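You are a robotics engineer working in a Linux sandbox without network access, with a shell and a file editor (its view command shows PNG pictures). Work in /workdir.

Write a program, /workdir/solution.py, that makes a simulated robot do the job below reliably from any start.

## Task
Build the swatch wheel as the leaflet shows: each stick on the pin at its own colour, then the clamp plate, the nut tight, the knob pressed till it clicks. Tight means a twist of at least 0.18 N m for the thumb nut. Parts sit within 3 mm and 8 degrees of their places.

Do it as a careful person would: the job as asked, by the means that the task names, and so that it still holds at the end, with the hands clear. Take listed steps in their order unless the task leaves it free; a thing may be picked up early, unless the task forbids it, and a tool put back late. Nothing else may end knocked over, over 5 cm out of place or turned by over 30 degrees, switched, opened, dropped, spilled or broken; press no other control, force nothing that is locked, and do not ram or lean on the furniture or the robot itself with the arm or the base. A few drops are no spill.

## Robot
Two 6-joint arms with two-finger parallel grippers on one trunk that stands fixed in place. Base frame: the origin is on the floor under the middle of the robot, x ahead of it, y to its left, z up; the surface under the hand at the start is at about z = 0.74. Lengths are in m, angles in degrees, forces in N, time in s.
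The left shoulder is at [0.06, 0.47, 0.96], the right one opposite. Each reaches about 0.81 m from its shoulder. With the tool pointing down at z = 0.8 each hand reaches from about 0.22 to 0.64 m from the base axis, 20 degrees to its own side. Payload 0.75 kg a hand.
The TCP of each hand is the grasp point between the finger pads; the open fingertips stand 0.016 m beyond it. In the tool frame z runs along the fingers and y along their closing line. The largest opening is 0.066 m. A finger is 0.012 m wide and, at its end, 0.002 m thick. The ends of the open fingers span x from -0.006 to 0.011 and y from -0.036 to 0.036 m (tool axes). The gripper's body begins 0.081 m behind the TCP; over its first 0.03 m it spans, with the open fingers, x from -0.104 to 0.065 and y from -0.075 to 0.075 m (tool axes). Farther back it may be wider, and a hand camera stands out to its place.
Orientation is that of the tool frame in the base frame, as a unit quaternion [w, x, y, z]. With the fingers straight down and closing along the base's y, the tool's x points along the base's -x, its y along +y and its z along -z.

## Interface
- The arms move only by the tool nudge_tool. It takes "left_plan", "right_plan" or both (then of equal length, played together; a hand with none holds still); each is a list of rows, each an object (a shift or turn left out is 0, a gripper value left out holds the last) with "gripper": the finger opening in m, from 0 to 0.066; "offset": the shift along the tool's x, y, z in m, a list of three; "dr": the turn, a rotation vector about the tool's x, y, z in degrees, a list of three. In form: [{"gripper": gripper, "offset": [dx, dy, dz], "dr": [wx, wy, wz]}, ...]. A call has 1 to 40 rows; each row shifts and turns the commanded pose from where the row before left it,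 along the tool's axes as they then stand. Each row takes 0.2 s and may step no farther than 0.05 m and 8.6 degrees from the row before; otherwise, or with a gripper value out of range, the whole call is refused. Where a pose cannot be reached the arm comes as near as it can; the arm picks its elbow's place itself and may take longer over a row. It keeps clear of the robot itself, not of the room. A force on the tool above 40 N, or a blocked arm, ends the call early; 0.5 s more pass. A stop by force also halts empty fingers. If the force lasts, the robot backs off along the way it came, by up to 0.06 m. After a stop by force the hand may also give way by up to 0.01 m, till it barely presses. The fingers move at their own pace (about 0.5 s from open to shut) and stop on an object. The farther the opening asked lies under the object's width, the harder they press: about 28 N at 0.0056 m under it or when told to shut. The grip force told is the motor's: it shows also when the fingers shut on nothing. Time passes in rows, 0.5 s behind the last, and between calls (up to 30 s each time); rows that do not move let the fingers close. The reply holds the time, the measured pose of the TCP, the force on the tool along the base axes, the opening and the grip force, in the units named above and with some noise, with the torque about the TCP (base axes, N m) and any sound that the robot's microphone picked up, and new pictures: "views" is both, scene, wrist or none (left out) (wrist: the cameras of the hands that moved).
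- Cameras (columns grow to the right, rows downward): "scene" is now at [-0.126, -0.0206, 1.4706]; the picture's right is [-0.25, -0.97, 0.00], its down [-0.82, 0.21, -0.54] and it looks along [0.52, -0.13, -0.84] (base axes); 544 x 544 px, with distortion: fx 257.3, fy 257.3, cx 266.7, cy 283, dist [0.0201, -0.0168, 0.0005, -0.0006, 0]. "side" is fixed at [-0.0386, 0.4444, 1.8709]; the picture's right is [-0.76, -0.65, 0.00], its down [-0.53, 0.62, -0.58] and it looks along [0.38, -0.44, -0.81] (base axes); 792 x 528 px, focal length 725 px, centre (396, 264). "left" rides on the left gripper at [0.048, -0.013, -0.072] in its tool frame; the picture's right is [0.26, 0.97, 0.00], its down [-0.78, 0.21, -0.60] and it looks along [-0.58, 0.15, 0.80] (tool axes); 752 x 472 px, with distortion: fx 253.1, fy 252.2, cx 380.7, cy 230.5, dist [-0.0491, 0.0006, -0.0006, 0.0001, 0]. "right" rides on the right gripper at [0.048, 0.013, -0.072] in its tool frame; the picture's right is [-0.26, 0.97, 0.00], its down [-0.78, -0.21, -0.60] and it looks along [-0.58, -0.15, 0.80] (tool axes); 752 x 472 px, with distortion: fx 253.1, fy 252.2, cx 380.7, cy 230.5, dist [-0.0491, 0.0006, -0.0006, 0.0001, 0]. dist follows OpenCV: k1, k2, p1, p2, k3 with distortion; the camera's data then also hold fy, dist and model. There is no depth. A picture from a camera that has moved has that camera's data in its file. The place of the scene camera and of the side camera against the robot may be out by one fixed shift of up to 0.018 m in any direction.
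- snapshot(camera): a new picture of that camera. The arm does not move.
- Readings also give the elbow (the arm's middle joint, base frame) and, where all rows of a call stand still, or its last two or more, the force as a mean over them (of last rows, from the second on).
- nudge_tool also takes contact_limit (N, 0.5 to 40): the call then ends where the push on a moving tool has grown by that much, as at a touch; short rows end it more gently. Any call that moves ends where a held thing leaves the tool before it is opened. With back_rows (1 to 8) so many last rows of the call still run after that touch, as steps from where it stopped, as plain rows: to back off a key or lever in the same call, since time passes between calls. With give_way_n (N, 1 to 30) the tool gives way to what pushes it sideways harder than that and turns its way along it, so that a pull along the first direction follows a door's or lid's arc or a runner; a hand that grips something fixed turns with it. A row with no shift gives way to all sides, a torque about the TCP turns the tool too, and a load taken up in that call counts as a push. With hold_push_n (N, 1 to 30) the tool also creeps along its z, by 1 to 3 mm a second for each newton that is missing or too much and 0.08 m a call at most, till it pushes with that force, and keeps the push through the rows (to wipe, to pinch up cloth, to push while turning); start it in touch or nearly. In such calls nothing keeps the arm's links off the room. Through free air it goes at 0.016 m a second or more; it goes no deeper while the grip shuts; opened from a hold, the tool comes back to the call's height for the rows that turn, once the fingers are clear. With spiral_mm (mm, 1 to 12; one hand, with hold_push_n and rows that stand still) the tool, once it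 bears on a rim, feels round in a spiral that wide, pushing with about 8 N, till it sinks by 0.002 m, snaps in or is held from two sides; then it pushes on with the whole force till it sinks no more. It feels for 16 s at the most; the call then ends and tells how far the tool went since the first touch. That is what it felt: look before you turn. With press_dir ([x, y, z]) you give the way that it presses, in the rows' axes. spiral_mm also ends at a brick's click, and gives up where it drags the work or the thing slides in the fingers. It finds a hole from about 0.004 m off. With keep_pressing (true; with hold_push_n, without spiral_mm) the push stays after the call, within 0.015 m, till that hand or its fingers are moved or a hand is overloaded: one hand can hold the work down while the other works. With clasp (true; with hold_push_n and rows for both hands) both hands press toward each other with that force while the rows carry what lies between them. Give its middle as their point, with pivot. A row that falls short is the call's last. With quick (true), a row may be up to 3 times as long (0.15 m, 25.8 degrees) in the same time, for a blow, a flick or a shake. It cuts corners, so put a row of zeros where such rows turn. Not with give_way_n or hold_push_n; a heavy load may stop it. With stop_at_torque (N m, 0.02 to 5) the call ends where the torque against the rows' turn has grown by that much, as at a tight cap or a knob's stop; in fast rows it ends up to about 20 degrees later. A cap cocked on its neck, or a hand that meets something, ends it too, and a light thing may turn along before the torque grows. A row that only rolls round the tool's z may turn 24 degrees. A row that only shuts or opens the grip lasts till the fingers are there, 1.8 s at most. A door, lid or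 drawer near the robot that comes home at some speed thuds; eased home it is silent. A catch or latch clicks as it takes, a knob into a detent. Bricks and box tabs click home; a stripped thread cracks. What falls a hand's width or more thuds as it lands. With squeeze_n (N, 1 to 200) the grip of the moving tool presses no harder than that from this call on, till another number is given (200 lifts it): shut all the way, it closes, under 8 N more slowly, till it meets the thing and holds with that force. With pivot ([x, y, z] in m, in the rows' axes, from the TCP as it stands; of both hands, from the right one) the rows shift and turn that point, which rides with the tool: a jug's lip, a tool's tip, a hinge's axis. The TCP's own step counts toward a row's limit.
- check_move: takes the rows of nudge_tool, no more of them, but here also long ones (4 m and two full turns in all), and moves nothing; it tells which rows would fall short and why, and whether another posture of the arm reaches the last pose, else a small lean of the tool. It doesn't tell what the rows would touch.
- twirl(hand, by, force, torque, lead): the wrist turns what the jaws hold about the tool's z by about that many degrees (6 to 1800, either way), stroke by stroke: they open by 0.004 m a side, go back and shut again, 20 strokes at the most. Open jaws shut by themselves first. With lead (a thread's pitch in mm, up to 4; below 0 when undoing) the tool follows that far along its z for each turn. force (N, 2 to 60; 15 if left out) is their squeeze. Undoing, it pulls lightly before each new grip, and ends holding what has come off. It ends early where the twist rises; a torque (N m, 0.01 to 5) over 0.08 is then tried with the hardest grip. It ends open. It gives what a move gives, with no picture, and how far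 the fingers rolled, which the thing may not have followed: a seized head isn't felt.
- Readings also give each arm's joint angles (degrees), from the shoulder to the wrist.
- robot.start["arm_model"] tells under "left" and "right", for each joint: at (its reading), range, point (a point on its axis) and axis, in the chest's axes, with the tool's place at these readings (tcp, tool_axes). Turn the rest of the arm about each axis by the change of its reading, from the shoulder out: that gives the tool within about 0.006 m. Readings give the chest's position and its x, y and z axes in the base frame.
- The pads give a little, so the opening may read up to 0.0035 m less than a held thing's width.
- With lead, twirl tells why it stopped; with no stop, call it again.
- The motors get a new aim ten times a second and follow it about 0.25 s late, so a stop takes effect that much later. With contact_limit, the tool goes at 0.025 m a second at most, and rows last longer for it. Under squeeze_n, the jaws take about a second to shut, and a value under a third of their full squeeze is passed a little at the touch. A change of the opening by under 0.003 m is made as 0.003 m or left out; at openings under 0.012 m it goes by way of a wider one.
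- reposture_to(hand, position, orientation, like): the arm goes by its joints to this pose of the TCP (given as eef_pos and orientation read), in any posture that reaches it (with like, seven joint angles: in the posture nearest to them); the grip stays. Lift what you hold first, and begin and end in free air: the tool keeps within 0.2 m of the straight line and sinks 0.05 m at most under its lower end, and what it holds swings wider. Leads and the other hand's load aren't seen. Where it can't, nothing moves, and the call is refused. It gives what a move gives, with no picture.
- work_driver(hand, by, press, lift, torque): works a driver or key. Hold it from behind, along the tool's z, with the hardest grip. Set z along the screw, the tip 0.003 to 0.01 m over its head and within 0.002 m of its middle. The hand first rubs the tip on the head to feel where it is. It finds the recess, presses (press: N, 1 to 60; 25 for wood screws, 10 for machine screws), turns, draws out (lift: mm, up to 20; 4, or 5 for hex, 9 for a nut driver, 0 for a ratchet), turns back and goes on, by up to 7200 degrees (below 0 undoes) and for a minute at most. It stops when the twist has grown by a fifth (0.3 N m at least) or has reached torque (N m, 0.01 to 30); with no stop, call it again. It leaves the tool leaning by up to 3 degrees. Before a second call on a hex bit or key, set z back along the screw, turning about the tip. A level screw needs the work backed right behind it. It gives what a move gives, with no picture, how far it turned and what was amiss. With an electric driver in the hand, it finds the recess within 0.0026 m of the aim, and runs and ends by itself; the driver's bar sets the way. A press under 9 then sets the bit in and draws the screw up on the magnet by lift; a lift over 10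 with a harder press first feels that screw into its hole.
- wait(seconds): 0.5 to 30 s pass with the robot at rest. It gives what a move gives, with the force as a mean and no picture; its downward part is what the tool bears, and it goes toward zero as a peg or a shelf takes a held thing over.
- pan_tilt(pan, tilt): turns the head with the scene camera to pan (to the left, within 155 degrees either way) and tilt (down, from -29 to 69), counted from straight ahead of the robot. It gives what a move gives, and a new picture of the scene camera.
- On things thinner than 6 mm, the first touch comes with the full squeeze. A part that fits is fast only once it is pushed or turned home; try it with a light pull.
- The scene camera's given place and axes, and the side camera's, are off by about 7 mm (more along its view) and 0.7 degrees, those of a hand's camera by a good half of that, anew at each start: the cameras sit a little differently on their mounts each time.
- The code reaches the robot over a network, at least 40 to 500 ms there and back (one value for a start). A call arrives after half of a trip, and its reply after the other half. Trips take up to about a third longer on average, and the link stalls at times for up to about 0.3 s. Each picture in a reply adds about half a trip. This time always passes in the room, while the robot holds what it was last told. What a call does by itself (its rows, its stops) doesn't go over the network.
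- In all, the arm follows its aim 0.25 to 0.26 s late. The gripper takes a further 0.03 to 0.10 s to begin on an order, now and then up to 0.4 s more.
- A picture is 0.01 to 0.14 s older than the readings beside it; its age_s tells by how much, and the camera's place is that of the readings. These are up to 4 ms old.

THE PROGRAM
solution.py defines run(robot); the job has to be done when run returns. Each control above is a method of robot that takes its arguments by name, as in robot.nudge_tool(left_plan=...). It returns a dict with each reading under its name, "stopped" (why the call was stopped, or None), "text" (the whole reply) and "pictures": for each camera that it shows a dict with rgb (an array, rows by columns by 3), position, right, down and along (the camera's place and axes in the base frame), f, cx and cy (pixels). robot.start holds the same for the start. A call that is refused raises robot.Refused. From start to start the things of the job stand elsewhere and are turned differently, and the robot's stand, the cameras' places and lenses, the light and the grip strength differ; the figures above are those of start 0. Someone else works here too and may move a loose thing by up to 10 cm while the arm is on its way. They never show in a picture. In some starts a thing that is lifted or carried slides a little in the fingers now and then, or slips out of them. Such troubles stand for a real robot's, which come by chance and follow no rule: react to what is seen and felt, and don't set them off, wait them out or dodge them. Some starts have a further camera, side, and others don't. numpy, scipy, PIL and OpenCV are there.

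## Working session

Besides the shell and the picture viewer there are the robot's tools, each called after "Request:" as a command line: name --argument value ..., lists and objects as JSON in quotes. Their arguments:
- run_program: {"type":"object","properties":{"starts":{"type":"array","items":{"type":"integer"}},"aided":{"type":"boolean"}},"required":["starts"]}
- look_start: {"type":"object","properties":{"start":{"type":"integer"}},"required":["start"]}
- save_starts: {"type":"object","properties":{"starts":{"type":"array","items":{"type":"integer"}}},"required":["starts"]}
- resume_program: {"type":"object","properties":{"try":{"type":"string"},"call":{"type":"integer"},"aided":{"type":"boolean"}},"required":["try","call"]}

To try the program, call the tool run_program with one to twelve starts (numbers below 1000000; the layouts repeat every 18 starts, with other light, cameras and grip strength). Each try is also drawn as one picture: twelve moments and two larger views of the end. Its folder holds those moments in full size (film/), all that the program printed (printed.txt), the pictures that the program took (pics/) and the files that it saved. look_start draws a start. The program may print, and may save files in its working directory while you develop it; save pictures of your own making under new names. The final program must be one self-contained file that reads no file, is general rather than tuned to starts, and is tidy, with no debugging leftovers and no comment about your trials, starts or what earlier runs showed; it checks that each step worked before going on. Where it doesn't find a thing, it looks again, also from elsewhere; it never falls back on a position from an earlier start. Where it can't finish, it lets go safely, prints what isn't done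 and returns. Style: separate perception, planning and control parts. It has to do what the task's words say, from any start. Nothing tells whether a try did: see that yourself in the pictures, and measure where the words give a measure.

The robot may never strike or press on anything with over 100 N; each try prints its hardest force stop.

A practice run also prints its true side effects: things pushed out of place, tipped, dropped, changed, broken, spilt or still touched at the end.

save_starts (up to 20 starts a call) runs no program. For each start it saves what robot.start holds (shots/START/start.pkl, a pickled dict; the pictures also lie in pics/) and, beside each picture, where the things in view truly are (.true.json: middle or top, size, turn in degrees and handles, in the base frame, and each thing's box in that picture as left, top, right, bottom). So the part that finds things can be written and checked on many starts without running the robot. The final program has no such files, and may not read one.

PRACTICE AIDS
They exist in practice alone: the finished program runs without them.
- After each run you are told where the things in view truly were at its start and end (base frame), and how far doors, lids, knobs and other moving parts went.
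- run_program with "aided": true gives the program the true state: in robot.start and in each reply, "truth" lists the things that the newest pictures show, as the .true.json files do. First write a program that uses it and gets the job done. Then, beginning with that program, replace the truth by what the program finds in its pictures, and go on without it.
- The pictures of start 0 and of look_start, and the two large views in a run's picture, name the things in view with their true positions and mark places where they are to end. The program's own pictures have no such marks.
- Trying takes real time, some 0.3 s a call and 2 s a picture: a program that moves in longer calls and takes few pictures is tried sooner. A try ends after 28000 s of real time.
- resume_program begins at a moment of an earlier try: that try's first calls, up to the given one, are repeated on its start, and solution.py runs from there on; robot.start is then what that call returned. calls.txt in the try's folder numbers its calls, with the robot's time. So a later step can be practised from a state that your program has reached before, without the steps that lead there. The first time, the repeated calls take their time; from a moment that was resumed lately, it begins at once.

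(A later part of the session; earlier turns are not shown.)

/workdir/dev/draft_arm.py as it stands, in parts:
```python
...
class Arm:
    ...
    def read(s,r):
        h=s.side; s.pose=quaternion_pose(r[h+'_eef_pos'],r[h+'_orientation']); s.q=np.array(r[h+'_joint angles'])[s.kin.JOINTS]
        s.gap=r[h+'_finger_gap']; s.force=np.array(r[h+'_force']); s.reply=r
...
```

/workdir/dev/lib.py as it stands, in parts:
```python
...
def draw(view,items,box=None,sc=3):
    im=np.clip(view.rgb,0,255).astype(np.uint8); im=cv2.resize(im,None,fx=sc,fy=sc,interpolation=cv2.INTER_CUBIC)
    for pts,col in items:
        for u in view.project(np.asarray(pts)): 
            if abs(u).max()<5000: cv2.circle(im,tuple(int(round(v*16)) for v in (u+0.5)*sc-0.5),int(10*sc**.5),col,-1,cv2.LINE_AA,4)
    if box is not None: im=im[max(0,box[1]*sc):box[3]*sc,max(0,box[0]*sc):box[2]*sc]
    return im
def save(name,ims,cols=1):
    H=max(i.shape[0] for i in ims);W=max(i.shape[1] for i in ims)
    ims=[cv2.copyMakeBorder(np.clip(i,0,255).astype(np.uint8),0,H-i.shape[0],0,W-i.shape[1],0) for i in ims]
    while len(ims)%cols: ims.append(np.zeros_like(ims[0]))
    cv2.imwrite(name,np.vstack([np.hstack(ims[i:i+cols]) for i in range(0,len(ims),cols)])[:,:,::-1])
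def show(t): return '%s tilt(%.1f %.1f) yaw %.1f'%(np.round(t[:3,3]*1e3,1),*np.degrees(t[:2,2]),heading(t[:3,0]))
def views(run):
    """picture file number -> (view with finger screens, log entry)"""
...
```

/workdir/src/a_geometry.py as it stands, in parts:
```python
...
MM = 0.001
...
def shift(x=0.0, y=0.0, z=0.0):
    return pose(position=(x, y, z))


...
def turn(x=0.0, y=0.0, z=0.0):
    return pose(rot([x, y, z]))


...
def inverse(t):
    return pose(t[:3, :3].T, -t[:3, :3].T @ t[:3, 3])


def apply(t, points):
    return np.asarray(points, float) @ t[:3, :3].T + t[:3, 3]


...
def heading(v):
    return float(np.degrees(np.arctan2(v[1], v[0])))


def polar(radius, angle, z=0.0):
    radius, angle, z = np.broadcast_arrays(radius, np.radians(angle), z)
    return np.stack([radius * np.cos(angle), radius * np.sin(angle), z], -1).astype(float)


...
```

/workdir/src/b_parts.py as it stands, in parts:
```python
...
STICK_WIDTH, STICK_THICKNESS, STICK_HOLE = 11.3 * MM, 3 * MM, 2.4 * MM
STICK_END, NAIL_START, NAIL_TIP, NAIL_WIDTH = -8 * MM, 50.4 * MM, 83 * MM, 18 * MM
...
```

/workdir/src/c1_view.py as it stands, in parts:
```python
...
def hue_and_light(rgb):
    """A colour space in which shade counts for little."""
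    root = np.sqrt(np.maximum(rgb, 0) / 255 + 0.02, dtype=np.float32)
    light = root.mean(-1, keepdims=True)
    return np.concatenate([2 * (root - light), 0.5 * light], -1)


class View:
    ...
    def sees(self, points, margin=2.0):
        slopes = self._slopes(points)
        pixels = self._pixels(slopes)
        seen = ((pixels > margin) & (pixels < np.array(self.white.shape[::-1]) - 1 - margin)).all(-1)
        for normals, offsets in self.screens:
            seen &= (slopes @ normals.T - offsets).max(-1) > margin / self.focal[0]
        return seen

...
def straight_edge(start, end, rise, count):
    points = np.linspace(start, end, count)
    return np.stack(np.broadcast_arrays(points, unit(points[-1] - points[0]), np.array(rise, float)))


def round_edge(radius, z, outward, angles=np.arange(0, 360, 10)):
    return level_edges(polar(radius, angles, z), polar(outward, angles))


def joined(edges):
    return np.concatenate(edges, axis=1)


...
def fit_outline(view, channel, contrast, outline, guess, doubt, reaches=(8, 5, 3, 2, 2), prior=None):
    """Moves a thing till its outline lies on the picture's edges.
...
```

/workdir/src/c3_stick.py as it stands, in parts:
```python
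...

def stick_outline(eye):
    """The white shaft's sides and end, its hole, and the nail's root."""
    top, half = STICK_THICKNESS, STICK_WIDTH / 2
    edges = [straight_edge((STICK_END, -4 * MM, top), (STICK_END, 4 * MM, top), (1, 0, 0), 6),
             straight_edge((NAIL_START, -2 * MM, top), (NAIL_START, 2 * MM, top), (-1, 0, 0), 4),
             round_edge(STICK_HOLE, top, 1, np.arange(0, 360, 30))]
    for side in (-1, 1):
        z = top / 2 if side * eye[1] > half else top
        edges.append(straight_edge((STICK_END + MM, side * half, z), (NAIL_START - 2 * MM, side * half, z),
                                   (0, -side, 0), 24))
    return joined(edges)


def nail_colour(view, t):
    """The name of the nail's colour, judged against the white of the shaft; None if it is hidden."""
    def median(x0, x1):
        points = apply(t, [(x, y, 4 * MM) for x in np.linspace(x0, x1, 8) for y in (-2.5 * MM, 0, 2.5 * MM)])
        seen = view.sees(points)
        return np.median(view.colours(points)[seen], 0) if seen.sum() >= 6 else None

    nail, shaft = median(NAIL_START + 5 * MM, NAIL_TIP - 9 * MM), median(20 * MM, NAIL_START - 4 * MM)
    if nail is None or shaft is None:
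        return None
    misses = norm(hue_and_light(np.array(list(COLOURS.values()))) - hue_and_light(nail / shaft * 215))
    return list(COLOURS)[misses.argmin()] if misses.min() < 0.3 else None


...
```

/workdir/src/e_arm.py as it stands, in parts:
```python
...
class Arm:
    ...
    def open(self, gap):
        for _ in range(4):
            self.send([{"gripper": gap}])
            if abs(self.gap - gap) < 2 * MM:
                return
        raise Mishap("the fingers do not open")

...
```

View /workdir/v/m.png

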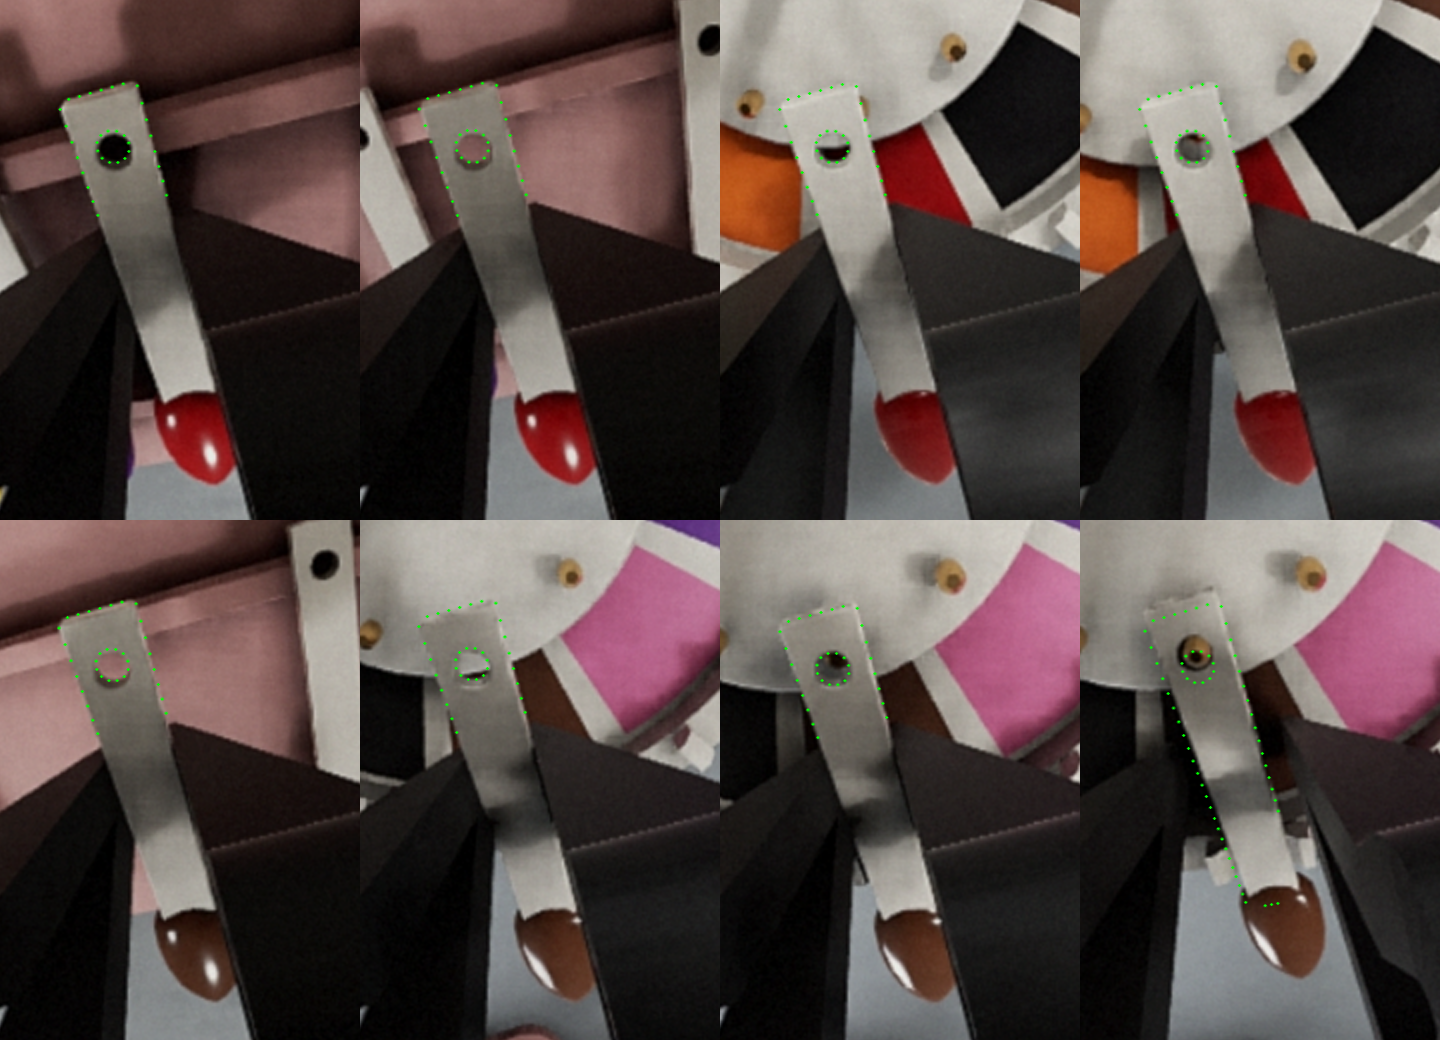

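```bash
cd /workdir && python3 - <<'E'
s=open('src/c3_stick.py').read()
a=s.index('def stick_outline'); b=s.index('def nail_colour')
s=s[:a]+'''def stick_outline(eye):
    """The white shaft's sides and end, the nail's root, and the hole's rim where its wall does not show."""
    top, half = STICK_THICKNESS, STICK_WIDTH / 2
    end = top / 2 if eye[0] < STICK_END else top
    edges = [straight_edge((STICK_END, -4 * MM, end), (STICK_END, 4 * MM, end), (1, 0, 0), 6),
             straight_edge((NAIL_START, -2 * MM, top), (NAIL_START, 2 * MM, top), (-1, 0, 0), 4),
             round_edge(STICK_HOLE, top, 1, heading(eye) + np.linspace(-95, 95, 12))]
    for side in (-1, 1):
        z = top / 2 if side * eye[1] > half else top
        edges.append(straight_edge((STICK_END + MM, side * half, z), (NAIL_START - 2 * MM, side * half, z),
                                   (0, -side, 0), 24))
    return joined(edges)


'''+s[b:]
open('src/c3_stick.py','w').write(s)
E
cat > dev/v9.py <<'E'
exec(open('/workdir/dev/lib.py').read())
V=views('runs/009_start4'); ims=[]
STICK_HOLE=float(sys.argv[1])*MM; STICK_END=float(sys.argv[2])*MM
for k in(66,68,73,82,102,104,109,123):
    v=V[k]; e=v.e; hold=shift(0.0258,0,0.0055)@turn(y=180); f=fit_outline(v,hue_and_light(v.rgb)*[1,1,1,3],0.02,stick_outline,e['pose']@hold,[.004,.001,.001,1,2,1],(5,3,2,2))
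    g=fit_outline(v,v.white,8,stick_outline,e['pose']@hold,[.004,.001,.001,1,2,1],(5,3,2,2))
    E=stick_outline(apply(inverse(f.pose),v.eye)); P=np.vstack([apply(f.pose,E[0]),apply(f.pose,polar(STICK_HOLE,np.arange(0,360,30),0.003))]); print(k,'%.2f'%f.support,f.count,((inverse(e['pose'])@f.pose)[:3,3]*1e3).round(2),'| %.2f'%g.support,g.count,((inverse(e['pose'])@g.pose)[:3,3]*1e3).round(2))
    ims.append(draw(v,[(P[v.sees(P,3)],(0,255,0))],(322,102,392,172),6))
save('v/m.png',ims,4)
E
python3 dev/v9.py 2.6 -8.3
```

```text
66 0.88 30 [25.36  0.24  4.62] | 1.00 34 [25.26  0.22  4.83]
68 0.88 30 [25.47  0.15  4.8 ] | 0.91 31 [25.44  0.19  4.66]
73 0.85 29 [25.22  0.02  5.75] | 0.88 30 [25.26 -0.07  5.7 ]
82 0.91 31 [25.32  0.15  4.69] | 0.88 30 [25.24  0.05  5.14]
102 0.79 27 [25.6   0.03  4.95] | 1.00 34 [25.51 -0.01  5.1 ]
104 0.91 31 [25.6   0.16  4.85] | 0.65 22 [25.59  0.18  4.94]
109 0.74 25 [25.35  0.08  5.01] | 0.38 13 [24.83  0.06  5.33]
123 0.97 33 [25.63  0.17  4.35] | 0.88 30 [25.63  0.14  4.6 ]
```

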